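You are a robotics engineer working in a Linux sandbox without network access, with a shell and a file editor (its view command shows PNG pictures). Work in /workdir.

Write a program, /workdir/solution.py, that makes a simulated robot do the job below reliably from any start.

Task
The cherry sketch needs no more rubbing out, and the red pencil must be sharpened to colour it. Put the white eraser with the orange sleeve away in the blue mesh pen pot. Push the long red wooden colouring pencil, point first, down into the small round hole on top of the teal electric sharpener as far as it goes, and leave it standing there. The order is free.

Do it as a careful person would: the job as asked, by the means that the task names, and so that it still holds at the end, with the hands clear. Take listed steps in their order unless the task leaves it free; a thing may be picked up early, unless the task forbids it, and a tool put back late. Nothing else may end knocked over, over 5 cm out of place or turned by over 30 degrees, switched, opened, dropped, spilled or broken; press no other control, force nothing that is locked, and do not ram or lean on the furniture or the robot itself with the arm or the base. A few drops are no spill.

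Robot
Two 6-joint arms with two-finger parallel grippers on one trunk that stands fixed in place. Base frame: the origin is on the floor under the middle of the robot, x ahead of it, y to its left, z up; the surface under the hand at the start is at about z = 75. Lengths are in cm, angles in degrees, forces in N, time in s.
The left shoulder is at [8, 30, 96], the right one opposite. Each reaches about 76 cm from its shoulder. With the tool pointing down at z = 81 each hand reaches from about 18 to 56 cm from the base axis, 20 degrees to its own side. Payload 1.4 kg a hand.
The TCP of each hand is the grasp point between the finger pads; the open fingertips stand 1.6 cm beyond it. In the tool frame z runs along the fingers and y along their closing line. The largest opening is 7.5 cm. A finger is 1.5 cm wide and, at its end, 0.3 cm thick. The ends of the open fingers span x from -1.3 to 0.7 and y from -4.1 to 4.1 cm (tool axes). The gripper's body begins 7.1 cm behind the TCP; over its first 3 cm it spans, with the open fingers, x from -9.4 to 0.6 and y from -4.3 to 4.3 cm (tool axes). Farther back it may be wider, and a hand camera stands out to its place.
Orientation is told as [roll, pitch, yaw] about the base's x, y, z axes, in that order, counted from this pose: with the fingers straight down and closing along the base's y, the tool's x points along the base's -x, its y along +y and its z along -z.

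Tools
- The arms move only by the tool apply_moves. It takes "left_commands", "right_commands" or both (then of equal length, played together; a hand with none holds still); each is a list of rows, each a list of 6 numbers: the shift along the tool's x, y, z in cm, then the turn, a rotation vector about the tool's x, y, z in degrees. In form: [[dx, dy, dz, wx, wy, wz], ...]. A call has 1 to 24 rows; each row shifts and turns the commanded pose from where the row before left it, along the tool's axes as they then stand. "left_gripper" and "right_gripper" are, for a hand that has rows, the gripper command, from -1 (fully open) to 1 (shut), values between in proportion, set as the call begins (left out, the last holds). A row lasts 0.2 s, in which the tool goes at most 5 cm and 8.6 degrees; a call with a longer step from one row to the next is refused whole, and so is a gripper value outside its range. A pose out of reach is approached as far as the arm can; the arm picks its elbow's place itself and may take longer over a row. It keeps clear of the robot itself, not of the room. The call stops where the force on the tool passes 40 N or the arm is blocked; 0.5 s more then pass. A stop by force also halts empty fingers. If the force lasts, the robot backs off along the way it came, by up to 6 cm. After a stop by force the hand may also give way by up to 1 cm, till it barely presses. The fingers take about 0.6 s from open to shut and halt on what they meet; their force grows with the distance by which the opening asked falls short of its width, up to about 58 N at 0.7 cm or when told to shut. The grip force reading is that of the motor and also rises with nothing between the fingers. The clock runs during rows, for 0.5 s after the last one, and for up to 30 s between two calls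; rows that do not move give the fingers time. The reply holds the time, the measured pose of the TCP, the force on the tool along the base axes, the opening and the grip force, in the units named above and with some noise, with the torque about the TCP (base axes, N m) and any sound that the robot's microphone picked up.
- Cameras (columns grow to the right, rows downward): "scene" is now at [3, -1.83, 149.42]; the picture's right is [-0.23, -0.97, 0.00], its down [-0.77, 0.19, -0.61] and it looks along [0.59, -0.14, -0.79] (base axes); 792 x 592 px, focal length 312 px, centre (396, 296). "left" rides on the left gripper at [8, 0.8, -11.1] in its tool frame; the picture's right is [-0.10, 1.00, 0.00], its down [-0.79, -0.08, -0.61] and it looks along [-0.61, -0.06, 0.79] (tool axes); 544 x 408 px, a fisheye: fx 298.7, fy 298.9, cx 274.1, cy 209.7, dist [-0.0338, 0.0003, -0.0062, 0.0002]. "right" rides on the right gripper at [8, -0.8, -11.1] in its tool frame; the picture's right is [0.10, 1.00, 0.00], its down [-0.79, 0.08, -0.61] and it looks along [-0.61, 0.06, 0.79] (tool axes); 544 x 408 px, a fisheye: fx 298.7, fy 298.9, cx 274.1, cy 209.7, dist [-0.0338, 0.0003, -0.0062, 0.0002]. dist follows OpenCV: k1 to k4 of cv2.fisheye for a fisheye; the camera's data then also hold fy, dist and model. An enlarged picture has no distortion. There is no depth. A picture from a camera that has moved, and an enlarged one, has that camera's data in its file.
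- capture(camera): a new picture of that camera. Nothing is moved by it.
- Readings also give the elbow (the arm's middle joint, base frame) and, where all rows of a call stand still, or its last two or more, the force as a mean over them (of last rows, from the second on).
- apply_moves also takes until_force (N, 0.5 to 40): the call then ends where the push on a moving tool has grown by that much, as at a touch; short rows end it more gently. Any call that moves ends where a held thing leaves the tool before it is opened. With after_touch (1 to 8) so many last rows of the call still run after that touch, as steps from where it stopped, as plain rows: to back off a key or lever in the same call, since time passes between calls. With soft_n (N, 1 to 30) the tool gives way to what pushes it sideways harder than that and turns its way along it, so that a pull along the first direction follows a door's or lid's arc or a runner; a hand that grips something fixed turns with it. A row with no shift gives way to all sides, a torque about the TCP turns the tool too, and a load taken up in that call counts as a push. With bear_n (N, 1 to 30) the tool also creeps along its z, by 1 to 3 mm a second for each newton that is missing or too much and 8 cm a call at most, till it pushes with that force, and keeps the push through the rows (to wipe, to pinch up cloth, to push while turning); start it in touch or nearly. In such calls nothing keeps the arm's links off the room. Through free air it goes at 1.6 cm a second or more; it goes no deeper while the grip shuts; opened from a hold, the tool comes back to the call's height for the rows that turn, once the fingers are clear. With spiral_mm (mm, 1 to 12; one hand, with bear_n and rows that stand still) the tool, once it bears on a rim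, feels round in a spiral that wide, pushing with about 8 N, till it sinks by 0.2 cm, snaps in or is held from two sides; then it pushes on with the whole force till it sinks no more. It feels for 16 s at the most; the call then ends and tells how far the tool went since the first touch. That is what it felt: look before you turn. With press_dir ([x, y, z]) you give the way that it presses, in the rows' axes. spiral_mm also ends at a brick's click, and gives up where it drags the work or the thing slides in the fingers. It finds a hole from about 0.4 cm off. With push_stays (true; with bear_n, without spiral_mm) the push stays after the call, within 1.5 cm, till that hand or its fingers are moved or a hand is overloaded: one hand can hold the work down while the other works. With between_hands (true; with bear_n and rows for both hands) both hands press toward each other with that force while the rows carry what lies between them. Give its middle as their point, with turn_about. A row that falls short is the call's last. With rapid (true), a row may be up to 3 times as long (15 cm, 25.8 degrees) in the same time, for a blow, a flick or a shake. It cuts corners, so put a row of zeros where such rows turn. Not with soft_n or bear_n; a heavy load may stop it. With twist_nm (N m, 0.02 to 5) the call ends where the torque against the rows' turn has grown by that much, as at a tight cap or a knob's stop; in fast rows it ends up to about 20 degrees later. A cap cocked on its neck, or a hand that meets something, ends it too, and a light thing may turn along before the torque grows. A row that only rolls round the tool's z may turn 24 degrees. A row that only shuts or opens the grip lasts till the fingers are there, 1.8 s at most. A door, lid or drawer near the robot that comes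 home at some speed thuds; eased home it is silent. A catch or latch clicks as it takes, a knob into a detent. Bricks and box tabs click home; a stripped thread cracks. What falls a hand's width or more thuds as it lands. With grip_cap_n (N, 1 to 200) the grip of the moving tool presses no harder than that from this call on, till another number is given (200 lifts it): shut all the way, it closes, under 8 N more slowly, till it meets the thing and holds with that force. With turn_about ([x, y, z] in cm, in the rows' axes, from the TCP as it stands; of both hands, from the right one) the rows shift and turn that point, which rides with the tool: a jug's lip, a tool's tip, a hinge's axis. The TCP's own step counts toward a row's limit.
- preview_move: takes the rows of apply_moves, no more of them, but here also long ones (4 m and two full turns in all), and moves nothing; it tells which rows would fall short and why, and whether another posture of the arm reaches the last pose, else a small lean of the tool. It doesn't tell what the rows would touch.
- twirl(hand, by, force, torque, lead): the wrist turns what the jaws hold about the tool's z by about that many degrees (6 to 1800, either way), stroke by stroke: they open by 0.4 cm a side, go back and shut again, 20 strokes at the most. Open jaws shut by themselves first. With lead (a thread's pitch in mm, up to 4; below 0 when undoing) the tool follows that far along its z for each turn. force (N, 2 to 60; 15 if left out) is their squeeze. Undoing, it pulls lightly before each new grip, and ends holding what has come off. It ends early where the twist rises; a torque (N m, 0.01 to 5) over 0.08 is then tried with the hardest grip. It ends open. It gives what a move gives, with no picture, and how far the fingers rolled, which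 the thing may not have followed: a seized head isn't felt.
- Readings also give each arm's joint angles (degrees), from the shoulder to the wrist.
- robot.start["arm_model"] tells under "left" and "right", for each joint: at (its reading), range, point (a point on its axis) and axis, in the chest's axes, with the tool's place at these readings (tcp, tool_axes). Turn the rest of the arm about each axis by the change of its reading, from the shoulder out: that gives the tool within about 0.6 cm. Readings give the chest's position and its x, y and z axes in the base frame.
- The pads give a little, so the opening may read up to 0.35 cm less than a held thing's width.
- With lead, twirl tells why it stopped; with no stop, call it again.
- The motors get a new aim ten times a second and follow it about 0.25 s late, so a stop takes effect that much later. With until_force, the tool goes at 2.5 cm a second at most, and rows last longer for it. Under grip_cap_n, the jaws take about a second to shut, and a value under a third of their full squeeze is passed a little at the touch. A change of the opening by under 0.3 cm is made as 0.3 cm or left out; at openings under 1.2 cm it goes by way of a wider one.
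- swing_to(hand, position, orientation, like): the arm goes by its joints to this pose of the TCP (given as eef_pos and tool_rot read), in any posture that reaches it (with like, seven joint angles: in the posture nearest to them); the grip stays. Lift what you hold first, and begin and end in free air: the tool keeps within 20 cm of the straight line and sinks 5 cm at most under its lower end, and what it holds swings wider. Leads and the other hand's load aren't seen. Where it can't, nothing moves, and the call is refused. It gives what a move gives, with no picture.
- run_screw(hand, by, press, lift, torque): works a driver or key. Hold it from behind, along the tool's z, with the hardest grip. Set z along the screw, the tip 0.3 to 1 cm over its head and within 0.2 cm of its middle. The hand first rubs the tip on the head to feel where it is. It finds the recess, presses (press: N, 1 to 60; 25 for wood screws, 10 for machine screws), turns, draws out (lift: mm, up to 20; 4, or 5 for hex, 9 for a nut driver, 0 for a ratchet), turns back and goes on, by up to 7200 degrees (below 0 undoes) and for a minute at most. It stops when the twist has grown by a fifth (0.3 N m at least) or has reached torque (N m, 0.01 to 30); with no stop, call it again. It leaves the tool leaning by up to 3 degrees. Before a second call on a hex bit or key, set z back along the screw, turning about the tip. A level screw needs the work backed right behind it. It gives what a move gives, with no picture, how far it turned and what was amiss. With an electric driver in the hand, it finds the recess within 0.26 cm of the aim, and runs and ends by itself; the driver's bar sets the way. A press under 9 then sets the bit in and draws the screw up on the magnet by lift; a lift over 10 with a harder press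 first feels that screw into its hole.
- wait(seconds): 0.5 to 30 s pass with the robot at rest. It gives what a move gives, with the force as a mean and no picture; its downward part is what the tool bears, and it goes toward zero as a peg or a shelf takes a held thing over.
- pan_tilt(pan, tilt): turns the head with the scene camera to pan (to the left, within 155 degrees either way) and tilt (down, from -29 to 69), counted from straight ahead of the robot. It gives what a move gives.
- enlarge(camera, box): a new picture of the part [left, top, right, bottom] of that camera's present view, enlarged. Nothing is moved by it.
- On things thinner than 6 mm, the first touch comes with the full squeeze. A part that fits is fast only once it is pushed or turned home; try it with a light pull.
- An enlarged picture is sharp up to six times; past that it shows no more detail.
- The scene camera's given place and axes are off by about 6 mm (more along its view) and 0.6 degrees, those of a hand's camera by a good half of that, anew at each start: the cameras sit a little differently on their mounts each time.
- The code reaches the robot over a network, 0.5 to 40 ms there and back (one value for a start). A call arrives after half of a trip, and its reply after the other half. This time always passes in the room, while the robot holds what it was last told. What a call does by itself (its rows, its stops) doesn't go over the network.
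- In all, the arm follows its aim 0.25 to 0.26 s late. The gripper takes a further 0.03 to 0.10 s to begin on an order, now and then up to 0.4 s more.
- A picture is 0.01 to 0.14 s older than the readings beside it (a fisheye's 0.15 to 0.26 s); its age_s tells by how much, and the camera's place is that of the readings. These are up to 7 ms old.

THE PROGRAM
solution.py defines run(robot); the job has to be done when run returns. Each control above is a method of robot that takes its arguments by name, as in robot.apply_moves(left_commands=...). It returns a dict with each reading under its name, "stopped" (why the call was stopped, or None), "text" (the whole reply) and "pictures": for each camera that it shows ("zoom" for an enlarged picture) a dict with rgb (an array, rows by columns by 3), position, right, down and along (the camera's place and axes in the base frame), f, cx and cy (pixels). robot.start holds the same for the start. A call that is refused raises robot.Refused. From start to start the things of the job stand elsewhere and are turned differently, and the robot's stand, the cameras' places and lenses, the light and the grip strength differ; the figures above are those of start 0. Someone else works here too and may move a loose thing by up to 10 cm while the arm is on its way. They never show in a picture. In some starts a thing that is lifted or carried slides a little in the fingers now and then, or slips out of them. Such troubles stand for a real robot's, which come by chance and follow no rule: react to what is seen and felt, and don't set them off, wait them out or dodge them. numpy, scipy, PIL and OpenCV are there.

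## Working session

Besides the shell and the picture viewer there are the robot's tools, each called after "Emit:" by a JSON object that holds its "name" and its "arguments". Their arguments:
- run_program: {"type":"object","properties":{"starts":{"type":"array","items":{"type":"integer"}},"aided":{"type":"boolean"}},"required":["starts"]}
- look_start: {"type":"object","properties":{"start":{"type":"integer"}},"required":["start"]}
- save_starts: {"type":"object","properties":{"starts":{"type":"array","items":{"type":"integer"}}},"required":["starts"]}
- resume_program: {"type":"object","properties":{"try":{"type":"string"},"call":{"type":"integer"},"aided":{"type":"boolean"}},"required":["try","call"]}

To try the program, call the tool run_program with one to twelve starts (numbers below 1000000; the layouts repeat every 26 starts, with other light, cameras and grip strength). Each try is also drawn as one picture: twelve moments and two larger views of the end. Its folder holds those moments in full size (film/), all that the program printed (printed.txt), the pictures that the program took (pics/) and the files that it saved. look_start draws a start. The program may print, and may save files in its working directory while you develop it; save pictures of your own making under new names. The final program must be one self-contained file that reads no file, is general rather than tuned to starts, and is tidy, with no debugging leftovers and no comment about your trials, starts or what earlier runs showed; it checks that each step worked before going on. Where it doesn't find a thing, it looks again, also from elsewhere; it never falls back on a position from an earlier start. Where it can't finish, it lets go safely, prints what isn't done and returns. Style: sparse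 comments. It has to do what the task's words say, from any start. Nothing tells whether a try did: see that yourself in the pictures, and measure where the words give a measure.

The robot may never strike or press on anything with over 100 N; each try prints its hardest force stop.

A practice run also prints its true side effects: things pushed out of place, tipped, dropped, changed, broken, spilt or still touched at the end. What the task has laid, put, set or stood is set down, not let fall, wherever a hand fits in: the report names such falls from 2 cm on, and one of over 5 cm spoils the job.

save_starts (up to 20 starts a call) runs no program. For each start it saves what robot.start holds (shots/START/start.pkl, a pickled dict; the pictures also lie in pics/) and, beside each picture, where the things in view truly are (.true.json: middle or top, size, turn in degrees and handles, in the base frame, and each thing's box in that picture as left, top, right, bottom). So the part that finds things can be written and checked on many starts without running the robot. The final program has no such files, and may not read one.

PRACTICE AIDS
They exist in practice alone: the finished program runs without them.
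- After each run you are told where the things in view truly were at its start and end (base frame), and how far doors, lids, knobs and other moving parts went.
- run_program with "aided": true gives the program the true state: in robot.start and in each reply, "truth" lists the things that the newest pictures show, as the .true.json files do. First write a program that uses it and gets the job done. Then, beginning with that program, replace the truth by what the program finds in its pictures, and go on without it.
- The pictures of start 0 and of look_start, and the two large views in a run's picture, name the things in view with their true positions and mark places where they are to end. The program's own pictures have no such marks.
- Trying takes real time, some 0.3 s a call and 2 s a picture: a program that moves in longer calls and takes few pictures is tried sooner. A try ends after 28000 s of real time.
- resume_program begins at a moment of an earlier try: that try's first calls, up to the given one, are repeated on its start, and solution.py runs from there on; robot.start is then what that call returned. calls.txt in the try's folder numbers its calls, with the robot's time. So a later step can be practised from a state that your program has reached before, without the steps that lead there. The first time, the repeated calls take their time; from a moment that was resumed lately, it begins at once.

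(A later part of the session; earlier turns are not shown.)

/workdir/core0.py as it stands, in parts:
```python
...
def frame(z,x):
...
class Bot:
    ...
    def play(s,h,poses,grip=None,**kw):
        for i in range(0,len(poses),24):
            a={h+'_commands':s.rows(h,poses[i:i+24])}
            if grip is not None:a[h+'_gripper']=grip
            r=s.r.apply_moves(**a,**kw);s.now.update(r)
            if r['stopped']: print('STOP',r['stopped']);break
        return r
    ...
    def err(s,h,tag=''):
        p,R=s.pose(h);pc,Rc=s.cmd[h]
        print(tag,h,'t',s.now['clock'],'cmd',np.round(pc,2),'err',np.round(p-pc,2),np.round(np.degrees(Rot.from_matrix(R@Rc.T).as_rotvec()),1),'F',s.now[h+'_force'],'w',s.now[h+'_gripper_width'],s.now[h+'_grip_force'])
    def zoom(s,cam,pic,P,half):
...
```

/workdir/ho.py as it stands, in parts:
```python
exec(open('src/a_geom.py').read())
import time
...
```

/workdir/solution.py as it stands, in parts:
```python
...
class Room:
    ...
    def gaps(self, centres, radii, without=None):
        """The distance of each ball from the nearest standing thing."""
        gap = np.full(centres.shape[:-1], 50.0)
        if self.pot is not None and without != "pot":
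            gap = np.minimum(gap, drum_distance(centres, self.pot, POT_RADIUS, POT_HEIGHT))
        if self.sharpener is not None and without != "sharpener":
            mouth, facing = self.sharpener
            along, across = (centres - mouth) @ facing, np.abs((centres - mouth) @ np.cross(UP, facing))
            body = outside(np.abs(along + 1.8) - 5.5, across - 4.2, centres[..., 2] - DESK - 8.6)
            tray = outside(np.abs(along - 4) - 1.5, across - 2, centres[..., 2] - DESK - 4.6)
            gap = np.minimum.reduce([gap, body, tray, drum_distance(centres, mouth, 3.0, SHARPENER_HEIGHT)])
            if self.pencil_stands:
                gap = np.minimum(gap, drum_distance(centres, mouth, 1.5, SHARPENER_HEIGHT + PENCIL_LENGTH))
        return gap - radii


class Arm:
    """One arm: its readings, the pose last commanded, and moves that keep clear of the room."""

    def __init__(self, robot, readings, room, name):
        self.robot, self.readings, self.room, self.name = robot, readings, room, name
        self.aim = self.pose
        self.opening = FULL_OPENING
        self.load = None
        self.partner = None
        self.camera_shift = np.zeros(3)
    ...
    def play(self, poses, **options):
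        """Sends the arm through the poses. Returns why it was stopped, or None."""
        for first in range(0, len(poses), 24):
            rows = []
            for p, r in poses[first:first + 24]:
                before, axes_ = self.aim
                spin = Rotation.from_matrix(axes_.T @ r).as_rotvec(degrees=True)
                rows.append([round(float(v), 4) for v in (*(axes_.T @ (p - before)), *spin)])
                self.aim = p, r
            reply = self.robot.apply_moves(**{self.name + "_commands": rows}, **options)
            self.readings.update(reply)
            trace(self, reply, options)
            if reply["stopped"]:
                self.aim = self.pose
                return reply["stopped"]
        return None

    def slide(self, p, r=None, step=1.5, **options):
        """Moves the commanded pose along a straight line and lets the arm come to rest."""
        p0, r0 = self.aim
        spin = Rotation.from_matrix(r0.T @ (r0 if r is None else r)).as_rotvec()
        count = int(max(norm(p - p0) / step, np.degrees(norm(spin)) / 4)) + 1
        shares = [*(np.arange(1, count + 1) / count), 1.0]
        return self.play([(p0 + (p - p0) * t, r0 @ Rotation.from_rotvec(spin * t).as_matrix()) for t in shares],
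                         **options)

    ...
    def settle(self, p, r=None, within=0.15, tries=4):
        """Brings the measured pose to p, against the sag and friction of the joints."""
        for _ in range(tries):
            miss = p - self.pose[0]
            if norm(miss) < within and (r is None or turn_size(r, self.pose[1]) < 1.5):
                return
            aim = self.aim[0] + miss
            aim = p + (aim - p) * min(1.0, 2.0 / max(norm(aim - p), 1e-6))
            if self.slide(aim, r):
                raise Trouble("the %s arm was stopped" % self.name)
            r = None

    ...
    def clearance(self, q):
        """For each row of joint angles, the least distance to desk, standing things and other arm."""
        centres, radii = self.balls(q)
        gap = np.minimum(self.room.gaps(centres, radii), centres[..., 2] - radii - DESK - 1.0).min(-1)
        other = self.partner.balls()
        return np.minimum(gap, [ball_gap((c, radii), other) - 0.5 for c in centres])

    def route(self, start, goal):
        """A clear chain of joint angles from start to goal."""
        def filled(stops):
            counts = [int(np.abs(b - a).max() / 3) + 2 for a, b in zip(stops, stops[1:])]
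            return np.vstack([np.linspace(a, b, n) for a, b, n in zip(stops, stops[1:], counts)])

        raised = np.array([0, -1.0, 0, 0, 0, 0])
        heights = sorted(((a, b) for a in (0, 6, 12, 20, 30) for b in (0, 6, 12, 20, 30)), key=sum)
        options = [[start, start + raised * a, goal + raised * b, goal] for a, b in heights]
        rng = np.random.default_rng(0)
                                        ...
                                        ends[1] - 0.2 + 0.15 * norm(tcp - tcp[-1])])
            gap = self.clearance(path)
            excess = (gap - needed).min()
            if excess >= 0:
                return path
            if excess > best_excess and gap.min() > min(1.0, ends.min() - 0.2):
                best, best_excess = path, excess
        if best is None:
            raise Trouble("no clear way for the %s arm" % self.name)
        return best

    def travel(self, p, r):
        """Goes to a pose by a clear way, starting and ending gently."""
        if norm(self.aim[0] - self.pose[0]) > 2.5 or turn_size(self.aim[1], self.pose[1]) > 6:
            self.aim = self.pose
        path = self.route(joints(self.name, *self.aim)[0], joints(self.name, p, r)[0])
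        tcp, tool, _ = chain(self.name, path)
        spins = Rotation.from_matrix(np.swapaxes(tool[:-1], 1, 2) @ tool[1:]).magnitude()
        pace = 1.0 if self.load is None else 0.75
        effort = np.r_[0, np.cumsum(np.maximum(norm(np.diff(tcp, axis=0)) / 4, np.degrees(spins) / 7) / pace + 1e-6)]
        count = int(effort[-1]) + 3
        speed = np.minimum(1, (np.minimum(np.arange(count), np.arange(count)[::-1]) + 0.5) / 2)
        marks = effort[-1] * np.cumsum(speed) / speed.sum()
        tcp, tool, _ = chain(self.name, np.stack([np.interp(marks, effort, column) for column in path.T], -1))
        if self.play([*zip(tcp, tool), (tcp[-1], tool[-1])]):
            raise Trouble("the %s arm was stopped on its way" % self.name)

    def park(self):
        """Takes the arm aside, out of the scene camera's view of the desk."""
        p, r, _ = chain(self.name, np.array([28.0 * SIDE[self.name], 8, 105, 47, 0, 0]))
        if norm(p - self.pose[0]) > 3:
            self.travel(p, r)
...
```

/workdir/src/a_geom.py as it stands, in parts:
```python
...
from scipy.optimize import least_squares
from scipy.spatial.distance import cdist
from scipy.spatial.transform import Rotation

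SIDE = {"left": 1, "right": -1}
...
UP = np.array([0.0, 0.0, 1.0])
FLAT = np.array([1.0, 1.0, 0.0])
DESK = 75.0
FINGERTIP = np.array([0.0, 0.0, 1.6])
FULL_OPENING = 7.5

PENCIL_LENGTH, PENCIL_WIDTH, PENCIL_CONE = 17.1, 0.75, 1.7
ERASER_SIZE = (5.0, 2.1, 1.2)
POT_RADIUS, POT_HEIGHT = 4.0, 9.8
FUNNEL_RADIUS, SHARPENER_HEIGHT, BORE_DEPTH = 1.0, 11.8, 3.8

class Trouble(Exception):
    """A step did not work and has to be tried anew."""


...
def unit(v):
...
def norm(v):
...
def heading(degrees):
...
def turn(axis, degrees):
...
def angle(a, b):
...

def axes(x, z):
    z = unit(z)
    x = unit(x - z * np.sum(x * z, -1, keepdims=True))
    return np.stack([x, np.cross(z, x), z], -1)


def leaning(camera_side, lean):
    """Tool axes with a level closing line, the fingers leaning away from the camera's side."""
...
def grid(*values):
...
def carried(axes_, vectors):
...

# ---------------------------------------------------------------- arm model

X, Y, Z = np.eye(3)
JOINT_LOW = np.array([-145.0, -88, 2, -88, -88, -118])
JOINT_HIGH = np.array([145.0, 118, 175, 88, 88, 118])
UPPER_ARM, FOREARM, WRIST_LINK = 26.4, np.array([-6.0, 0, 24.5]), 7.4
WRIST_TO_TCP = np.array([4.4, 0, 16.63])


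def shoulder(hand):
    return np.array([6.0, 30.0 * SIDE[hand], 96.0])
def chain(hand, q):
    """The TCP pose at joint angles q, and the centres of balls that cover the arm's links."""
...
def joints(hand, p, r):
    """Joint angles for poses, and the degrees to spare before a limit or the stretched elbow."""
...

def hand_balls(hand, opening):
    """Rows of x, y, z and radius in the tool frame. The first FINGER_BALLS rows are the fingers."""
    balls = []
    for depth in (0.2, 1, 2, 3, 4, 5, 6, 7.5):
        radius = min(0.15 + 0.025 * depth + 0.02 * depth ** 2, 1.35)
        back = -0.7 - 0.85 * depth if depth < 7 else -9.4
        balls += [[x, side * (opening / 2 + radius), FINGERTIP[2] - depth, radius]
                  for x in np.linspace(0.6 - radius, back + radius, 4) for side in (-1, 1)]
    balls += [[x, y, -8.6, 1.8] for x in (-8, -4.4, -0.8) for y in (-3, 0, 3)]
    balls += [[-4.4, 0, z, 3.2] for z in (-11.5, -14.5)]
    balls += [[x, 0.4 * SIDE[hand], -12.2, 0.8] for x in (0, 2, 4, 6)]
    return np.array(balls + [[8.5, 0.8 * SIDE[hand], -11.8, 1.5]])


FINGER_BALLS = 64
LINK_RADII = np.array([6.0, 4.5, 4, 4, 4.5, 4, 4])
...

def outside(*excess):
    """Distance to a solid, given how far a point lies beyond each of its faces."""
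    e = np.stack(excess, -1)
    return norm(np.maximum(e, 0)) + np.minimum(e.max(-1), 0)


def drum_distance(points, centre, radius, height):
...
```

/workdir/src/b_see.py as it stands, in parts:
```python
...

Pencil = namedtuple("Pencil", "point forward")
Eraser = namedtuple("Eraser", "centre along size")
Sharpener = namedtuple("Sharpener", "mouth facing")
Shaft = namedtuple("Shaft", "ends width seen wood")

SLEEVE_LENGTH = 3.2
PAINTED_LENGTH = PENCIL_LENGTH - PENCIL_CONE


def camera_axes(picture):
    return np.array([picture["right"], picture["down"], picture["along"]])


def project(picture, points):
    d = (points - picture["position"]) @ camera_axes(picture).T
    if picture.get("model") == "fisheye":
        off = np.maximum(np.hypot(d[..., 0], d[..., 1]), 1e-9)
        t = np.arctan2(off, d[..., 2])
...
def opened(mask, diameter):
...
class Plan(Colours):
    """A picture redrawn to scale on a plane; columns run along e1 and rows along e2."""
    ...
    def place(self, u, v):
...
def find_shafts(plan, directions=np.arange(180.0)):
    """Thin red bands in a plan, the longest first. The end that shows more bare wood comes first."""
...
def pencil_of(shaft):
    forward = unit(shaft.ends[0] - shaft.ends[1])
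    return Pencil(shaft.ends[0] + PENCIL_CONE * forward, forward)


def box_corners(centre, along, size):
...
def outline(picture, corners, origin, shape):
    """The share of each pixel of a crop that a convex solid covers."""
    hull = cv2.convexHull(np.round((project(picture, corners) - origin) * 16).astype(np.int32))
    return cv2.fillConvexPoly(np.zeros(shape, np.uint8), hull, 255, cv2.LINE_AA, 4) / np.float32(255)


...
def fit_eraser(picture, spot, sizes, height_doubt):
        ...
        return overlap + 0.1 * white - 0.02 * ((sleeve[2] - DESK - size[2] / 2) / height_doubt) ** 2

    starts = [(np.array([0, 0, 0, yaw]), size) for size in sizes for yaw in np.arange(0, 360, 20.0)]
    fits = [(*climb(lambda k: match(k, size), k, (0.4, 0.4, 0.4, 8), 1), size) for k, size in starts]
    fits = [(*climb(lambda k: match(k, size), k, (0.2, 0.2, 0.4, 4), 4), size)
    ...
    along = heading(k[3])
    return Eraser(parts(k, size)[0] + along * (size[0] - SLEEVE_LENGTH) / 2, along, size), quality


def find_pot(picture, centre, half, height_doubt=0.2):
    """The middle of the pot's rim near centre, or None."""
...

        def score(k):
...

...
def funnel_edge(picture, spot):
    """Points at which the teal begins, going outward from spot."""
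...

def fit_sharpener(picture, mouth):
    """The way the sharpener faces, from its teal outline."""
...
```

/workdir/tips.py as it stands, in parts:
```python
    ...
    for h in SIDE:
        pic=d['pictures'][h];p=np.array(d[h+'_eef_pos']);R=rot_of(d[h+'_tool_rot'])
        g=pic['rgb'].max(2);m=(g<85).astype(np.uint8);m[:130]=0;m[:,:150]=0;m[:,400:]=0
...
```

```bash
cd /workdir && python3 - <<'E'
import re
a=open('src/a_geom.py').read()
a=a.replace("from scipy.spatial.distance import cdist\n","from scipy.spatial import cKDTree\nfrom scipy.spatial.distance import cdist\n")
a=a.replace("""PENCIL_LENGTH, PENCIL_WIDTH, PENCIL_CONE = 17.1, 0.75, 1.7
ERASER_SIZE = (5.0, 2.1, 1.2)
""","""PENCIL_LENGTH, PENCIL_CONE = 17.1, 1.7
PENCIL_SIZE = (PENCIL_LENGTH, 0.75, 0.75)
ERASER_SIZE, ERASER_ON_EDGE, SLEEVE_LENGTH = (5.0, 2.1, 1.2), (5.0, 1.2, 2.1), 3.2
""")
a=a.replace('''

class Trouble(Exception):''','''
# A pencil or an eraser; "along" runs toward the pencil's point or the eraser's bare end.
Bar = namedtuple("Bar", "centre along size down", defaults=[-UP])
Sharpener = namedtuple("Sharpener", "mouth facing")


class Trouble(Exception):''')
a=a.replace('''

# ---------------------------------------------------------------- arm model
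''','''

def placed(bar, p, r):
    return Bar(p + r @ bar.centre, r @ bar.along, bar.size, r @ bar.down)


def in_hand(bar, p, r):
    return placed(bar, -r.T @ p, r.T)


def pose_for(held, centre, along, down):
    """The tool pose that puts a held bar at the given place."""
    r = axes(down, along) @ axes(held.down, held.along).T
    return centre - r @ held.centre, r


def point_of(bar):
    return bar.centre + bar.along * bar.size[0] / 2


def segment_distance(points, a, b):
    share = np.clip((points - a) @ (b - a) / ((b - a) @ (b - a)), 0, 1)
    return norm(points - a - share[..., None] * (b - a))


# ---------------------------------------------------------------- arm model
''')
a=a[:a.index("def hand_balls")]+'''def camera_place(hand):
    return np.array([8.0, 0.8 * SIDE[hand], -11.1])


def hand_balls(hand, opening):
    """Rows of x, y, z and radius in the tool frame. The first FINGER_BALLS rows are the fingers."""
    balls = []
    for depth in (0.2, 1, 2, 3, 4, 5, 6, 7.5):
        radius = min(0.15 + 0.025 * depth + 0.02 * depth ** 2, 1.35)
        back = -0.7 - 0.85 * depth if depth < 7 else -9.4
        balls += [[x, side * (opening / 2 + radius), FINGERTIP[2] - depth, radius]
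                  for x in np.linspace(0.6 - radius, back + radius, 4) for side in (-1, 1)]
    balls += [[x, y, -8.6, 1.8] for x in (-8, -4.4, -0.8) for y in (-3, 0, 3)]
    balls += [[-4.4, 0, z, 3.2] for z in (-11.5, -14.5)]
    balls += [[x, 0.4 * SIDE[hand], -12.2, 0.8] for x in (0, 2, 4, 6)]
    return np.array(balls + [[8.5, 0.8 * SIDE[hand], -11.8, 1.5]])


def bar_balls(bar):
    radius = max(bar.size[1:]) / 2 + 0.05
    steps = np.linspace(-1, 1, int(bar.size[0])) * (bar.size[0] / 2 - 0.7 * radius)
    return np.c_[bar.centre + np.outer(steps, bar.along), np.full(len(steps), radius)]


def tool_balls(hand, p, r, opening, held=None):
    """Centres and radii of the balls of hand and load in the base frame."""
    balls = hand_balls(hand, opening)
    if held:
        balls = np.vstack([balls, bar_balls(held)])
    return p[..., None, :] + balls[:, :3] @ np.swapaxes(r, -1, -2), balls[:, 3]


def arm_balls(hand, q, opening, held=None):
    p, r, links = chain(hand, q)
    centres, radii = tool_balls(hand, p, r, opening, held)
    return np.concatenate([centres, links], -2), np.concatenate([radii, LINK_RADII])


def ball_gap(a, b):
    return (cdist(a[0], b[0]) - a[1][:, None] - b[1]).min()


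def sight_gap(eye, targets, centres, radii):
    """How far the balls keep from the lines of sight."""
    return np.min([(segment_distance(centres, eye, target) - radii).min(-1) for target in targets], 0)


'''+a[a.index("def outside"):]
a=a.replace("WRIST_TO_TCP = np.array([4.4, 0, 16.63])\n","WRIST_TO_TCP = np.array([4.4, 0, 16.63])\nLINK_RADII = np.array([6.0, 4.5, 4, 4, 4.5, 4, 4])\nFINGER_BALLS = 64\n")
a=a.replace('''def axes(x, z):
    z = unit(z)
''','''def axes(x, z):
    x, z = np.broadcast_arrays(x, unit(z))
''')
open('src/a_geom.py','w').write(a)

b=open('src/b_see.py').read()
b=b.replace('''Pencil = namedtuple("Pencil", "point forward")
Eraser = namedtuple("Eraser", "centre along size")
Sharpener = namedtuple("Sharpener", "mouth facing")
Shaft = namedtuple("Shaft", "ends width seen wood")

SLEEVE_LENGTH = 3.2
''','''Shaft = namedtuple("Shaft", "ends width seen wood")
''')
b=b.replace("    return Pencil(shaft.ends[0] + PENCIL_CONE * forward, forward)","    return Bar(shaft.ends[0] + (PENCIL_CONE - PENCIL_LENGTH / 2) * forward, forward, PENCIL_SIZE)")
b=b.replace("return Eraser(parts","return Bar(parts")
b=b.replace('''    hull = cv2.convexHull(np.round((project(picture, corners) - origin) * 16).astype(np.int32))
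''','''    uv = project(picture, corners) - origin
    hull = cv2.convexHull(np.round((uv - 0.7 * unit(uv - uv.mean(0) + 1e-6)) * 16).astype(np.int32))
''')
b=b.replace('''def camera_axes(picture):
    return np.array([picture["right"], picture["down"], picture["along"]])
''','''def camera_axes(picture):
    return np.array([picture["right"], picture["down"], picture["along"]])


def reposed(picture, position, spin):
    """The picture with its camera turned and put elsewhere."""
    return dict(picture, position=position, **{k: spin @ picture[k] for k in ("right", "down", "along")})
''')
b=b.replace('''def find_pot(''','''def orange_in_pot(picture, pot):
    """The area of orange that shows on the floor of the pot."""
    floor = Plan(picture, pot * FLAT + UP * (DESK + 1.5), (5.5, 5.5), 0.04)
    orange = opened(floor.orange, 3)
    if not orange.any() or norm(np.median(floor.points[orange], 0) - floor.centre) > POT_RADIUS - 0.4:
        return 0.0
    return orange.sum() * floor.cell ** 2


def find_pot(''')
b=b.replace('''def fit_sharpener(''','''def centred_on_funnel(picture, spot, mouth, tilt_doubt):
    """The picture with its camera placed so that the funnel seen at spot lies level at mouth."""
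    rays = funnel_edge(picture, spot) - picture["position"]

    def camera(k):
        spin = Rotation.from_rotvec([k[3], k[4], 0], degrees=True).as_matrix()
        return mouth + k[:3] + spin @ (picture["position"] - spot) * k[5], spin

    def misses(k):
        eye, spin = camera(k)
        turned = rays @ spin.T
        hits = eye + turned * (mouth[2] - eye[2]) / turned[:, 2:]
        return np.r_[norm(hits - mouth) - FUNNEL_RADIUS, k[2], 0.04 * k[3:5] / tilt_doubt, 4 * (k[5] - 1) / tilt_doubt ** 2]

    return reposed(picture, *camera(least_squares(misses, [0, 0, 0, 0, 0, 1.0], loss="soft_l1", f_scale=0.04).x))


def upright_shaft(picture, mouth):
    """The red shaft that rises over the mouth, its lower end first; or None."""
    across = unit(np.cross(UP, mouth - picture["position"]))
    plan = Plan(picture, mouth + 7.5 * UP, (7.5, 8), 0.06, UP, across)
    for shaft in find_shafts(plan, np.arange(-40.0, 41)):
        order = np.argsort(shaft.ends[:, 2])
        if shaft.seen > 3 and 0.5 < shaft.width < 1.0 and norm(shaft.ends[order[0]] - mouth) < 12:
            return shaft._replace(ends=shaft.ends[order], wood=shaft.wood[order])
    return None


def fit_sharpener(''')
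open('src/b_see.py','w').write(b)
E
cat > src/c_rig.py <<'E'


# ---------------------------------------------------------------- moving

class Room:
    """What is known to stand and lie on the desk."""

    def __init__(self):
        self.pot = None
        self.sharpener = None
        self.pencil_stands = False
        self.clutter = np.empty((0, 3))

    def shift(self, by):
        self.clutter = self.clutter + by
        if self.pot is not None:
            self.pot = self.pot + by
        if self.sharpener:
            self.sharpener = self.sharpener._replace(mouth=self.sharpener.mouth + by)

    def gaps(self, centres, radii, without=None):
        """The distance of each ball from the nearest standing thing."""
        gap = np.full(centres.shape[:-1], 50.0)
        if self.pot is not None and without != "pot":
            gap = np.minimum(gap, drum_distance(centres, self.pot, POT_RADIUS, POT_HEIGHT))
        if self.sharpener:
            mouth, facing = self.sharpener
            along, across = (centres - mouth) @ facing, np.abs((centres - mouth) @ np.cross(UP, facing))
            body = outside(np.abs(along + 1.8) - 5.5, across - 4.2, centres[..., 2] - DESK - 8.6)
            tray = outside(np.abs(along - 4) - 1.5, across - 2, centres[..., 2] - DESK - 4.6)
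            gap = np.minimum.reduce([gap, body, tray, drum_distance(centres, mouth, 3.0, SHARPENER_HEIGHT)])
            if self.pencil_stands:
                top = SHARPENER_HEIGHT - BORE_DEPTH + PENCIL_LENGTH
                gap = np.minimum(gap, drum_distance(centres, mouth, 1.5, top))
        return gap - radii

    def clutter_gaps(self, centres, radii, apart_from=None):
        """The distance of each ball from the low things on the desk."""
        cells = self.clutter
        if apart_from:
            ends = point_of(apart_from), 2 * apart_from.centre - point_of(apart_from)
            cells = cells[segment_distance(cells, *ends) > max(apart_from.size[1:]) / 2 + 1.0]
        return cKDTree(cells).query(centres, distance_upper_bound=8)[0] - radii - 0.5


class Arm:
    """One arm: its readings, the pose last commanded, and moves that keep clear of the room."""

    def __init__(self, robot, readings, room, name):
        self.robot, self.readings, self.room, self.name = robot, readings, room, name
        self.aim = self.pose
        self.opening = FULL_OPENING
        self.held = None
        self.partner = None

    @property
    def pose(self):
        rot = Rotation.from_euler("xyz", self.readings[self.name + "_tool_rot"], degrees=True)
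        return np.array(self.readings[self.name + "_eef_pos"]), rot.as_matrix() @ np.diag([-1.0, 1, -1])

    @property
    def height(self):
        return self.pose[0][2]

    @property
    def lag(self):
        return self.height - self.aim[0][2]

    @property
    def width(self):
        return self.readings[self.name + "_gripper_width"]

    def balls(self, q=None):
        q = joints(self.name, *self.pose)[0] if q is None else q
        return arm_balls(self.name, q, self.opening, self.held)

    def play(self, poses, **options):
        """Sends the arm through the poses."""
        for first in range(0, len(poses), 24):
            chunk = poses[first:first + 24]
            rows = [[*(r0.T @ (p - p0)), *Rotation.from_matrix(r0.T @ r).as_rotvec(degrees=True)]
                    for (p0, r0), (p, r) in zip([self.aim, *chunk], chunk)]
            reply = self.robot.apply_moves(**{self.name + "_commands": np.round(rows, 4).tolist()}, **options)
            self.readings.update(reply)
            self.aim = self.pose if reply["stopped"] else chunk[-1]
            trace(self, reply, options)  #DBG
            if reply["stopped"]:
                raise Trouble("the %s arm was stopped: %s" % (self.name, reply["stopped"]))
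            if self.held and self.width < 0.3:
                raise Trouble("the %s hand has lost what it held" % self.name)

    def slide(self, p, r=None, step=1.5):
        """Moves the commanded pose along a straight line and lets the arm come to rest."""
        p0, r0 = self.aim
        spin = Rotation.from_matrix(r0.T @ (r0 if r is None else r)).as_rotvec()
        count = int(max(norm(p - p0) / step, np.degrees(norm(spin)) / 4)) + 1
        shares = [*(np.arange(1, count + 1) / count), 1.0]
        self.play([(p0 + (p - p0) * t, r0 @ Rotation.from_rotvec(spin * t).as_matrix()) for t in shares])

    def shift(self, by, step=1.5):
        self.slide(self.aim[0] + by, step=step)

    def settle(self, p, r=None, within=0.2, tries=4):
        """Brings the measured pose to p, against the sag and friction of the joints."""
        for _ in range(tries):
            miss = (p - self.pose[0]) * [1, 1, 1]
            if norm(miss * [1, 1, 0.4]) < within and r is None:
                return
            aim = self.aim[0] + miss
            self.slide(p + (aim - p) * min(1.0, 3.0 / max(norm(aim - p), 1e-6)), r)
            r = None

    def lower(self, expected, doubt=0.8, press=0.0):
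        """Goes down until the hand is held up, presses, and eases off. True if that was at the expected height."""
        free_lag = self.lag
        while self.height > expected - 2.0:
            before = self.height
            step = np.clip(before - expected - 0.6, 0.7, 1.6)
            self.shift(-UP * step, 0.6)
            if before - self.height > 0.7 * step:
                free_lag = self.lag
            elif before - self.height < 0.25 and self.height < expected + doubt or self.lag > free_lag + 2.5:
                break
        arrived = self.height < expected + doubt
        if press and arrived:
            self.shift(-UP * max(0.0, free_lag + press - self.lag), 0.5)
        self.shift(UP * (self.lag - free_lag + 0.3))
        log('   lower: off', round(self.height - expected, 2))  #DBG
        return arrived

    def grip(self, opening):
        self.held = None
        self.play([self.aim] * 4, **{self.name + "_gripper": float(1 - 2 * opening / FULL_OPENING)})
        self.opening = max(opening, self.width)

    def clearance(self, q):
        """For each row of joint angles, the least distance to desk, standing things and other arm."""
        centres, radii = self.balls(q)
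        gap = np.minimum(self.room.gaps(centres, radii), centres[..., 2] - radii - DESK).min(-1)
        other = self.partner.balls()
        return np.minimum(gap, [ball_gap((c, radii), other) for c in centres])

    def route(self, start, goal):
        """A clear chain of joint angles from start to goal."""
        def filled(stops):
            counts = [int(np.abs(b - a).max() / 3) + 2 for a, b in zip(stops, stops[1:])]
            return np.vstack([np.linspace(a, b, n) for a, b, n in zip(stops, stops[1:], counts)])

        def raised(q, height):
            p, r, _ = chain(self.name, q)
            higher, spare = joints(self.name, p + UP * height, r)
            return higher if spare > 0 else q - [0, 1.2 * height, 0, 0, 0, 0]

        heights = sorted(((a, b) for a in (0, 4, 8, 13, 20) for b in (0, 4, 8, 13, 20)), key=sum)
        options = [[start, raised(start, a), raised(goal, b), goal] for a, b in heights]
        rng = np.random.default_rng(0)
        for _ in range(120):
            middle = np.clip(raised((start + goal) / 2, 10) + rng.normal(0, 18, 6), JOINT_LOW, JOINT_HIGH)
            options.append([start, raised(start, rng.uniform(0, 10)), middle, raised(goal, rng.uniform(0, 10)), goal])
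        ends = self.clearance(np.array([start, goal]))
        best, best_excess = None, -3.0
        for stops in options:
            path = filled(stops)
            tcp = chain(self.name, path)[0]
            needed = np.minimum.reduce([np.full(len(path), 3.5), ends[0] - 0.3 + 0.2 * norm(tcp - tcp[0]),
                                        ends[1] - 0.3 + 0.2 * norm(tcp - tcp[-1])])
            gap = self.clearance(path)
            excess = (gap - needed).min()
            if excess >= 0:
                return path
            if excess > best_excess and gap.min() > min(1.5, ends.min() - 0.3):
                best, best_excess = path, excess
        if best is None:
            raise Trouble("no clear way for the %s arm" % self.name)
        return best

    def travel(self, p, r):
        """Goes to a pose by a clear way, starting and ending gently."""
        path = self.route(joints(self.name, *self.aim)[0], joints(self.name, p, r)[0])
        tcp, tool, _ = chain(self.name, path)
        spins = Rotation.from_matrix(np.swapaxes(tool[:-1], 1, 2) @ tool[1:]).magnitude()
        pace = 0.75 if self.held else 1.0
        effort = np.r_[0, np.cumsum(np.maximum(norm(np.diff(tcp, axis=0)) / 4, np.degrees(spins) / 7) / pace + 1e-6)]
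        count = int(effort[-1]) + 3
        speed = np.minimum(1, (np.minimum(np.arange(count), np.arange(count)[::-1]) + 0.5) / 2)
        marks = effort[-1] * np.cumsum(speed) / speed.sum()
        tcp, tool, _ = chain(self.name, np.stack([np.interp(marks, effort, column) for column in path.T], -1))
        self.play([*zip(tcp, tool), (tcp[-1], tool[-1])])

    def park(self):
        """Takes the arm aside, out of the scene camera's view of the desk."""
        p, r, _ = chain(self.name, np.array([28.0 * SIDE[self.name], 8, 105, 47, 0, 0]))
        if norm(p - self.aim[0]) > 1:
            self.travel(p, r)
E
cat > src/d_plan.py <<'E'


# ---------------------------------------------------------------- planning

Grasp = namedtuple("Grasp", "cost arm position axes opening held")

DESK_MIDDLE = np.array([48.0, -2.0, DESK])
GIVER_OFFSET, TAKER_OFFSET = 4.3, -2.0
TAKER_ALONG = np.array([np.cos(np.radians(35)), 0, np.sin(np.radians(35))])
TAKER_HOLD = Bar(-0.5 * Z - TAKER_OFFSET * TAKER_ALONG, TAKER_ALONG, PENCIL_SIZE, Z)
WITHDRAWAL = 8.0


def risk(arm, p, r, opening, held=None, wanted=3.0, without=None):
    """For each pose, a cost that grows near the joints' limits and near things; infinite where it cannot be."""
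    q, spare = joints(arm.name, p, r)
    cost = np.full(len(q), np.inf)
    good = spare > 2
    if good.any():
        centres, radii = arm_balls(arm.name, q[good], opening, held)
        over_desk = (centres[..., 2] - radii - DESK)[:, FINGER_BALLS:].min(-1)
        gap = np.minimum(arm.room.gaps(centres, radii, without).min(-1), over_desk)
        strain = np.maximum(0, 14 - spare[good]) / 3 + 0.7 * np.maximum(0, wanted - gap) ** 2
        cost[good] = np.where(gap > 0.5, strain, np.inf)
    return cost


def cheapest(cost):
    order = np.argsort(cost)
    return order[np.isfinite(cost[order])]


def desk_grasps(arm, bar, opening, offsets, sides=(0, 180), skews=(0,), tilts=(0,), near=None):
    """Ways to take a lying bar, the best first. Offsets run along the bar from its middle."""
    offset, side, skew, tilt, lean = grid(offsets, sides, skews, tilts, np.arange(-35.0, 56, 5))
    square = leaning(turn(UP, side) @ bar.along, lean)
    r = turn(turn(UP, side + skew) @ bar.along, tilt) @ turn(UP, skew) @ square
    rise = 0.65 * np.abs(np.sin(np.radians(lean))) + opening / 2 * np.abs(np.sin(np.radians(tilt)))
    p = (bar.centre + np.outer(offset, bar.along)) * FLAT + np.outer(DESK + rise, UP) - r @ FINGERTIP
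    cost = ((lean - 12) / 22) ** 2 + (skew / 9) ** 2 + (tilt / 7) ** 2 + (offset - offsets[0]) ** 2
    cost = cost + risk(arm, p, r, opening) + 0.3 * risk(arm, p + 6 * UP, r, opening)
    good = np.isfinite(cost)
    centres, radii = tool_balls(arm.name, p[good], r[good], opening)
    cost[good] += 4 * np.maximum(0, 0.7 - arm.room.clutter_gaps(centres, radii, bar).min(-1, initial=9))
    if near:
        cost += np.degrees(Rotation.from_matrix(near.axes.T @ r).magnitude()) / 4
    return [Grasp(cost[k], arm, p[k], r[k], opening, in_hand(bar, p[k], square[k])) for k in cheapest(cost)[:12]]


def plan_eraser_grasp(arms, eraser, near=None):
    """A grasp from which the eraser can go into the pot, or else one that can bring it nearer."""
    across, lengthwise = [], []
    for arm in arms:
        for spare, cost in ((3.4, 0), (2.2, 1.5)):
            found = desk_grasps(arm, eraser, eraser.size[1] + spare, (0, -1, 1), (0, 180),
                                (-18, -9, 0, 9, 18), (-14, 0, 14), near)
            across += [g._replace(cost=g.cost + cost) for g in found[:3]]
        found = desk_grasps(arm, eraser, FULL_OPENING, (0,), (90, 270), (-8, 0, 8), near=near)
        lengthwise += [g._replace(cost=g.cost + 10) for g in found[:1]]
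    across = [g._replace(cost=g.cost + (0 if plan_release(g.arm, g.held) else 8)) for g in across]
    return min(across + lengthwise, key=lambda g: g.cost, default=None)


def plan_pencil_grasp(arms, pencil, near=None):
    """A grasp that serves for inserting, or else for handing over, or else for bringing the pencil nearer."""
    options = []
    for arm in arms:
        for opening, cost in ((3.6, 0), (2.4, 1.5)):
            for grasp in desk_grasps(arm, pencil, opening, (-1.5, -3, 0), near=near):
                if plan_insertion(arm, grasp.held):
                    options.append(grasp._replace(cost=grasp.cost + cost))
            for k, grasp in enumerate(desk_grasps(arm, pencil, opening, (GIVER_OFFSET, 5.2, 3.4), near=near)[:2]):
                extra = 3 if plan_insertion(arm.partner, TAKER_HOLD) else 12
                options.append(grasp._replace(cost=grasp.cost + cost + extra))
            for grasp in desk_grasps(arm, pencil, opening, (0, -2, 2, -4, -6), skews=(-10, 0, 10), near=near)[:1]:
                options.append(grasp._replace(cost=grasp.cost + cost + 12))
    return min(options, key=lambda g: g.cost, default=None)


def plan_rest(arm):
    """A pose that lays the held thing on a free patch in the middle of the desk."""
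    x, y, azimuth = grid(np.arange(-6.0, 9, 2), np.arange(-20.0, 21, 2.5), np.arange(0, 360, 15.0))
    centre = DESK_MIDDLE + np.stack([x, y, np.full(len(x), arm.held.size[2] / 2)], -1)
    p, r = pose_for(arm.held, centre, heading(azimuth), -UP)
    p = p + np.outer(np.maximum(0, DESK + 0.3 - (p + r @ FINGERTIP)[:, 2]), UP)
    cost = (x ** 2 + y ** 2) / 50 + risk(arm, p, r, arm.width + 2, wanted=5) + risk(arm, p + 6 * UP, r, arm.width)
    if arm.held.size == PENCIL_SIZE:
        cost += ((azimuth - 180) / 40) ** 2
    good = np.isfinite(cost)
    centres, radii = tool_balls(arm.name, p[good], r[good], arm.width + 2, arm.held)
    standing = arm.room.gaps(centres, radii).min(-1, initial=9)
    lying = arm.room.clutter_gaps(centres, radii).min(-1, initial=9)
    cost[good] += 2 * np.maximum(0, 4 - standing) ** 2 + 2 * np.maximum(0, 1.5 - lying)
    for k in cheapest(cost):
        return p[k], r[k]
    return None


def plan_release(arm, held):
    """The pose that has the eraser deepest in the pot while the opened fingers keep off its wall; or None."""
    opening = held.size[0 if abs(held.along[1]) > 0.7 else 1] + 0.8
    lean, shift, depth = grid(np.arange(-10.0, 51, 5), np.arange(-1.5, 1.6, 0.25), np.arange(1.0, 5.1, 0.25))
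    r = leaning(X, lean)
    p = np.outer(shift, X) - np.outer(depth, UP) - r @ FINGERTIP
    centres, radii = tool_balls(arm.name, p, r, opening, held)
    wall = (outside(np.abs(norm(centres * FLAT) - POT_RADIUS + 0.1) - 0.1, centres[..., 2]) - radii).min(-1)
    worth = np.where(wall > 0.7, depth + 2.5 * np.minimum(wall, 1.15), -np.inf)
    best = [k for k in (np.argmax(np.where(lean == value, worth, -np.inf)) for value in set(lean)) if worth[k] > 0]
    if not best:
        return None
    k, azimuth = grid(best, np.arange(0, 360, 10.0))
    p, r = arm.room.pot + carried(turn(UP, azimuth), p[k]), turn(UP, azimuth) @ r[k]
    cost = risk(arm, p, r, opening, without="pot") + 0.3 * risk(arm, p + 8 * UP, r, opening, without="pot")
    cost += angle(heading(azimuth), shoulder(arm.name) * FLAT - arm.room.pot * FLAT) / 150 - worth[k]
    for k in cheapest(cost):
        return p[k], r[k]
    return None


def withdrawn(p, r):
    return p - WITHDRAWAL * unit(r[..., 2] * FLAT) + UP


def plan_insertion(arm, held):
    """The pose that has the held pencil upright with its point at the mouth, in the scene camera's sight; or None."""
    mouth = arm.room.sharpener.mouth
    p, r = pose_for(held, mouth + UP * PENCIL_LENGTH / 2, -UP, heading(np.arange(0, 360, 10.0)))
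    deep = p - BORE_DEPTH * UP
    cost = risk(arm, p + 4 * UP, r, 1.0) + risk(arm, deep - UP, r, 5.0) + risk(arm, withdrawn(deep, r), r, 5.0)
    good = np.isfinite(cost)
    if not good.any():
        return None
    q, spare = joints(arm.name, p[good] + UP, r[good])
    seen = sight_gap(arm.room.eye, [mouth, mouth + 4 * UP, mouth + 7 * UP], *arm_balls(arm.name, q, 1.0))
    cost[good] += np.where(seen > 0.3, 2 * np.maximum(0, 2 - seen), np.inf) - np.minimum(spare, 30) / 15
    for k in cheapest(cost):
        return p[k], r[k]
    return None


def plan_handover(giver):
    """The giver's pose for passing the pencil on, and the taker's way of coming at it; or None."""
    taker = giver.partner
    x, y, z, azimuth, dip, roll = grid((-2.0, 3.0), (-3.0, 4.0, 11.0), (10.0, 13.0, 16.0, 20.0),
                                       np.arange(0, 360, 15.0), (0, 15, 30, 45), np.arange(-120, 121, 15.0))
    centre = DESK_MIDDLE + np.stack([x, y, z], -1)
    along = heading(azimuth) * np.cos(np.radians(dip))[:, None] - np.outer(np.sin(np.radians(dip)), UP)
    down = carried(turn(along, roll), axes(-UP, along)[..., 0])
    p, r = pose_for(giver.held, centre, along, down)
    base = np.where(joints(giver.name, p, r)[1] > 6, z / 5 + (x < 0) * 0.5, np.inf)
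    k, twist = grid(cheapest(base), (-100, -80, 80, 100))
    side = carried(turn(along[k], twist), down[k])
    p2, r2 = pose_for(TAKER_HOLD, centre[k], along[k], side)
    kept = joints(taker.name, p2, r2)[1] > 6
    k, side, p2, r2 = k[kept], side[kept], p2[kept], r2[kept]
    cost = base[k] + risk(giver, p[k], r[k], 3.0, giver.held, 5) + risk(taker, p2, r2, 4.5, wanted=5)
    cost += risk(taker, p2 - 6 * r2[..., 2], r2, 4.5, wanted=5) + risk(giver, p[k] - 5 * r[k][..., 2], r[k], 3.0)
    best, best_cost = None, np.inf
    for i in cheapest(cost)[:300]:
        gap = ball_gap(arm_balls(giver.name, joints(giver.name, p[k[i]], r[k[i]])[0], 3.0),
                       arm_balls(taker.name, joints(taker.name, p2[i], r2[i])[0], 4.5))
        total = cost[i] + 2 * max(0, 3.5 - gap)
        if gap > 1.8 and total < best_cost:
            best, best_cost = (p[k[i]], r[k[i]], side[i]), total
    return best


def plan_watch(arm, others):
    """A pose from which the hand's camera sees the mouth from another side than the scene camera; or None."""
    mouth, eye = arm.room.sharpener.mouth, arm.room.eye
    azimuth, rise, distance, swing = grid(np.arange(0, 360, 8.0), (24, 32, 40, 48), (27, 32, 38), (-22, -8, 0, 8, 22))
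    camera = mouth + distance[:, None] * (heading(azimuth) * np.cos(np.radians(rise))[:, None]
                                          + np.outer(np.sin(np.radians(rise)), UP))
    r = leaning(heading(azimuth + swing), 75.0 - rise)
    p = camera - r @ camera_place(arm.name)
    alike = np.abs(heading(azimuth) @ unit((eye - mouth) * FLAT))
    cost = np.where(alike < 0.8, 8 * alike ** 2, np.inf) + ((rise - 32) / 10) ** 2 + (swing / 15) ** 2 + distance / 10
    cost += risk(arm, p, r, FULL_OPENING, wanted=5)
    low = [mouth, mouth + 4 * UP, mouth + 7 * UP]
    whole = low + [mouth + (PENCIL_LENGTH - BORE_DEPTH) * UP]
    for k in cheapest(cost):
        centres, radii = own = arm_balls(arm.name, joints(arm.name, p[k], r[k])[0], FULL_OPENING)
        if (min(ball_gap(own, other) for other in others) > 4.5 and segment_distance(centres, *whole[::3]).min() > 8
                and sight_gap(eye, whole, *own) > 1.5 and sight_gap(camera[k], low, *others[0]) > 1.2
                and sight_gap(camera[k], whole, centres[:FINGER_BALLS], radii[:FINGER_BALLS]) > 1.0):
            return p[k], r[k]
    return None
E
sed -i 's/        self.pot = None\n//; s/^        self.clutter = np.empty((0, 3))/&\n        self.eye = None/' src/c_rig.py
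cat > dev.py <<'E'
import json,glob,time,os
def log(*a): pass
def trace(*a): pass
for _f in ('a_geom','b_see','c_rig','d_plan'): exec(compile(open(f'/workdir/src/{_f}.py').read(),f'/workdir/src/{_f}.py','exec'))
from mont import mont
np.set_printoptions(precision=2,suppress=True,linewidth=200)
def load(f):
    f=glob.glob(f+'*.png')[0] if not f.endswith('.png') else f
    pic={a:(np.array(b) if isinstance(b,list) else b) for a,b in json.load(open(f[:-4]+'.json')).items()}
    pic['rgb']=cv2.imread(f)[...,::-1].copy();return pic
def draw(pic,lines=(),dots=(),im=None):
    im=pic['rgb'][...,::-1].copy() if im is None else im
    for l in lines: cv2.polylines(im,[np.round(project(pic,np.array(l))*16).astype(np.int32)],False,(0,255,0),1,cv2.LINE_AA,4)
    for d in dots: cv2.circle(im,tuple(np.round(project(pic,np.array(d))).astype(int).tolist()),2,(255,0,255),-1)
    return im
def boxlines(e):
    c=box_corners(e.centre,e.along,e.size);return [c[[0,1,3,2,0,4,5,7,6,4]],c[[1,5]],c[[3,7]],c[[2,6]]]
def shot_truth(s):
    T={}
    for c in ('left','right','scene'):
        for t in json.load(open(f'shots/{s}/pics/000_{c}.true.json'))['things']: T[t['name']]=t
    return T
E
cat > t4.py <<'E'
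from dev import *
import pickle
def setup(s):
    T={}
    for k in (s,s+26):
        if k<40: T={**shot_truth(k),**T}
    rd=pickle.load(open(f'shots/{s}/start.pkl','rb'));room=Room();room.eye=np.array([3,0,149.4])
    L,R=Arm(None,rd,room,'left'),Arm(None,rd,room,'right');L.partner,R.partner=R,L
    room.pot=np.array(T['pen pot']['centre'])*FLAT+UP*84.8
    m=T["sharpener's mouth"];room.sharpener=Sharpener(np.array(m['top'])*FLAT+UP*86.8,heading(m['yaw']-90.))
    e=T['eraser'];return L,R,room,Bar(np.array(e['centre']),heading(float(e['yaw'])),ERASER_SIZE),Bar(np.array(T['blunt colouring pencil']['centre']),-X,PENCIL_SIZE)
def az(v): return round(np.degrees(np.arctan2(v[1],v[0])))
def des(r): return f"[lean {angle(r[:,2],-UP):.0f} cam {az(r[:,0])}]"
if __name__=='__main__':
  for s in range(26):
    try: L,R,room,e,pc=setup(s)
    except KeyError as k: print(s,'missing',k);continue
    t=time.time();g=plan_eraser_grasp([L,R],e);o=f'{s} E {g.arm.name[0]} {g.cost:.1f} {des(g.axes)} op {g.opening:.1f}'
    rel=plan_release(g.arm,g.held)
    o+=f' rel {des(rel[1])} d {84.8-(rel[0]+rel[1]@FINGERTIP)[2]:.1f}' if rel else ' REST'
    o+=f' {time.time()-t:.1f}s';t=time.time()
    g=plan_pencil_grasp([L,R],pc);o+=f' | P {g.arm.name[0]} {g.cost:.1f} {des(g.axes)} op {g.opening} {time.time()-t:.1f}s';t=time.time()
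    g.arm.held=g.held;h=plan_handover(g.arm)
    if h: b=placed(g.held,*h[:2]);o+=f' H {b.centre} {az(b.along)} {angle(b.along,UP)-90:.0f}'
    else: o+=' NOHAND'
    i=plan_insertion(L,TAKER_HOLD);o+=f' I {az(i[1][:,2])}'
    w=plan_watch(R,[arm_balls('left',joints('left',p,i[1])[0],op) for p,op in((i[0]+UP,1),(i[0]-UP*4,5),(withdrawn(i[0]-UP*4,i[1]),5))])
    o+=f' W {des(w[1])}' if w else ' NOWATCH'
    print(o,f'{time.time()-t:.1f}s')
E
python3 t4.py
```

```text
0 E r 0.0 [lean 10 cam -176] op 5.5 rel [lean 20 cam -170] d 3.8 1.0s | P r 3.1 [lean 15 cam 180] op 3.6 0.2s H [51. -5. 85.] -75 30 I -60 W [lean 51 cam -104] 1.3s
1 E r 0.1 [lean 15 cam -167] op 5.5 rel [lean 20 cam 180] d 3.8 0.8s | P r 3.3 [lean 20 cam 180] op 3.6 0.1s H [51. -5. 85.] -150 30 I -20 W [lean 51 cam -112] 1.3s
2 E r 0.0 [lean 15 cam -139] op 5.5 rel [lean 20 cam 180] d 3.8 0.8s | P r 4.7 [lean 40 cam 180] op 3.6 0.1s H [51. -5. 88.] -135 30 I -60 W [lean 51 cam -96] 1.0s
3 E r 0.7 [lean 20 cam 179] op 5.5 rel [lean 15 cam 180] d 3.8 0.6s | P l 5.9 [lean 45 cam 180] op 3.6 0.2s H [46. -5. 88.] 150 15 I -60 W [lean 43 cam -88] 0.9s
4 E l 1.5 [lean 35 cam 128] op 5.5 rel [lean 50 cam 140] d 1.0 0.8s | P r 3.9 [lean 30 cam 180] op 3.6 0.1s H [51.  2. 85.] -150 30 I -50 W [lean 51 cam -104] 1.2s
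5 E r 3.4 [lean 45 cam 130] op 5.5 rel [lean 15 cam -170] d 3.8 0.5s | P r 3.0 [lean 15 cam 180] op 3.6 0.2s H [46. -5. 85.] -165 30 I -40 W [lean 51 cam -88] 1.1s
6 E r 3.8 [lean 10 cam -151] op 5.5 rel [lean 20 cam -160] d 3.8 0.7s | P r 3.0 [lean 15 cam 180] op 3.6 0.1s H [51.  2. 85.] -60 30 I -50 W [lean 51 cam -104] 1.0s
7 E r 0.3 [lean 25 cam -171] op 5.5 rel [lean 15 cam -170] d 3.8 0.6s | P r 2.4 [lean 10 cam 180] op 3.6 0.1s NOHAND I -40 W [lean 51 cam -80] 0.9s
8 E r 0.0 [lean 10 cam 154] op 5.5 rel [lean 30 cam 170] d 3.2 0.6s | P r 3.0 [lean 15 cam 180] op 3.6 0.1s H [51. -5. 85.] -135 30 I -50 W [lean 51 cam -96] 1.0s
9 E r 5.2 [lean 45 cam -110] op 5.5 rel [lean 15 cam -170] d 3.8 0.4s | P r 3.9 [lean 30 cam 180] op 3.6 0.1s H [51. -5. 85.] -120 15 I -50 W [lean 51 cam -112] 1.1s
10 E r 2.1 [lean 20 cam -149] op 5.5 rel [lean 15 cam 180] d 3.8 0.4s | P r 3.3 [lean 20 cam 180] op 3.6 0.1s H [51. -5. 88.] -150 45 I -50 W [lean 51 cam -88] 1.0s
11 E r 4.1 [lean 24 cam 119] op 5.5 rel [lean 25 cam -170] d 2.8 0.5s | P r 4.1 [lean 35 cam 180] op 3.6 0.1s H [46.  9. 85.] -90 15 I -50 W [lean 51 cam -104] 0.9s
12 E r 0.3 [lean 5 cam -98] op 5.5 rel [lean 20 cam 170] d 3.8 0.8s | P r 3.3 [lean 20 cam 180] op 3.6 0.2s H [51. -5. 85.] -150 30 I -50 W [lean 51 cam -104] 1.3s
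13 E r 6.5 [lean 47 cam 159] op 5.5 rel [lean 30 cam 170] d 2.5 0.6s | P r 3.3 [lean 20 cam 180] op 3.6 0.1s H [51. -5. 85.] -150 30 I -40 W [lean 51 cam -88] 1.3s
14 E r 0.1 [lean 20 cam 158] op 5.5 rel [lean 15 cam -170] d 3.8 0.8s | P r 3.3 [lean 20 cam 180] op 3.6 0.2s H [51. -5. 85.] -150 30 I -50 W [lean 51 cam -96] 1.3s
15 E r 0.1 [lean 20 cam -128] op 5.5 rel [lean 15 cam 180] d 3.8 0.8s | P r 3.9 [lean 30 cam 180] op 3.6 0.1s H [51. -5. 85.] -150 30 I -30 W [lean 51 cam -112] 1.2s
16 E r 6.3 [lean 33 cam -128] op 5.5 rel [lean 35 cam -160] d 2.0 0.8s | P r 3.9 [lean 30 cam 180] op 3.6 0.2s H [51. -5. 85.] -120 30 I -50 W [lean 51 cam -104] 1.3s
17 E r 8.7 [lean 47 cam -83] op 5.5 rel [lean 20 cam -170] d 3.8 0.5s | P r 3.0 [lean 15 cam 180] op 3.6 0.2s H [51. -5. 85.] -150 30 I -60 W [lean 51 cam -104] 1.4s
18 E r 0.0 [lean 10 cam -57] op 5.5 rel [lean 20 cam -170] d 3.8 1.1s | P l 4.1 [lean 30 cam 180] op 3.6 0.2s H [46.  2. 85.] 150 30 I -50 W [lean 51 cam -88] 1.3s
19 E r 0.0 [lean 10 cam 173] op 5.5 rel [lean 20 cam 180] d 3.8 0.9s | P r 2.4 [lean 10 cam 180] op 3.6 0.2s NOHAND I -60 W [lean 51 cam -96] 1.2s
20 E r 3.0 [lean 40 cam 145] op 5.5 rel [lean 15 cam 180] d 3.8 0.7s | P r 3.3 [lean 20 cam 180] op 3.6 0.2s H [51. -5. 85.] -150 30 I -60 W [lean 51 cam -104] 1.0s
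21 E l 0.1 [lean 20 cam 150] op 5.5 rel [lean 50 cam 120] d 1.2 0.7s | P r 4.1 [lean 35 cam 180] op 3.6 0.1s H [46. -5. 85.] -150 15 I -60 W [lean 51 cam -104] 1.0s
22 E r 0.6 [lean 5 cam -46] op 5.5 rel [lean 20 cam -170] d 3.8 0.7s | P r 3.3 [lean 20 cam 180] op 3.6 0.2s H [51. -5. 85.] -150 30 I -50 W [lean 51 cam -96] 1.0s
23 E r 1.9 [lean 20 cam -104] op 5.5 rel [lean 30 cam -170] d 2.8 0.5s | P r 4.5 [lean 30 cam 180] op 3.6 0.1s H [51. -5. 85.] -135 30 I -60 W [lean 51 cam -96] 0.9s
24 E r 0.0 [lean 15 cam -128] op 5.5 rel [lean 20 cam 170] d 3.8 0.6s | P r 3.0 [lean 15 cam 180] op 3.6 0.1s H [51. -5. 85.] -150 30 I -60 W [lean 51 cam -104] 0.9s
25 E r 0.1 [lean 20 cam -155] op 5.5 rel [lean 15 cam 180] d 3.8 0.5s | P r 3.3 [lean 20 cam 180] op 3.6 0.1s H [51. -5. 85.] -150 30 I -50 W [lean 51 cam -104] 0.9s
```

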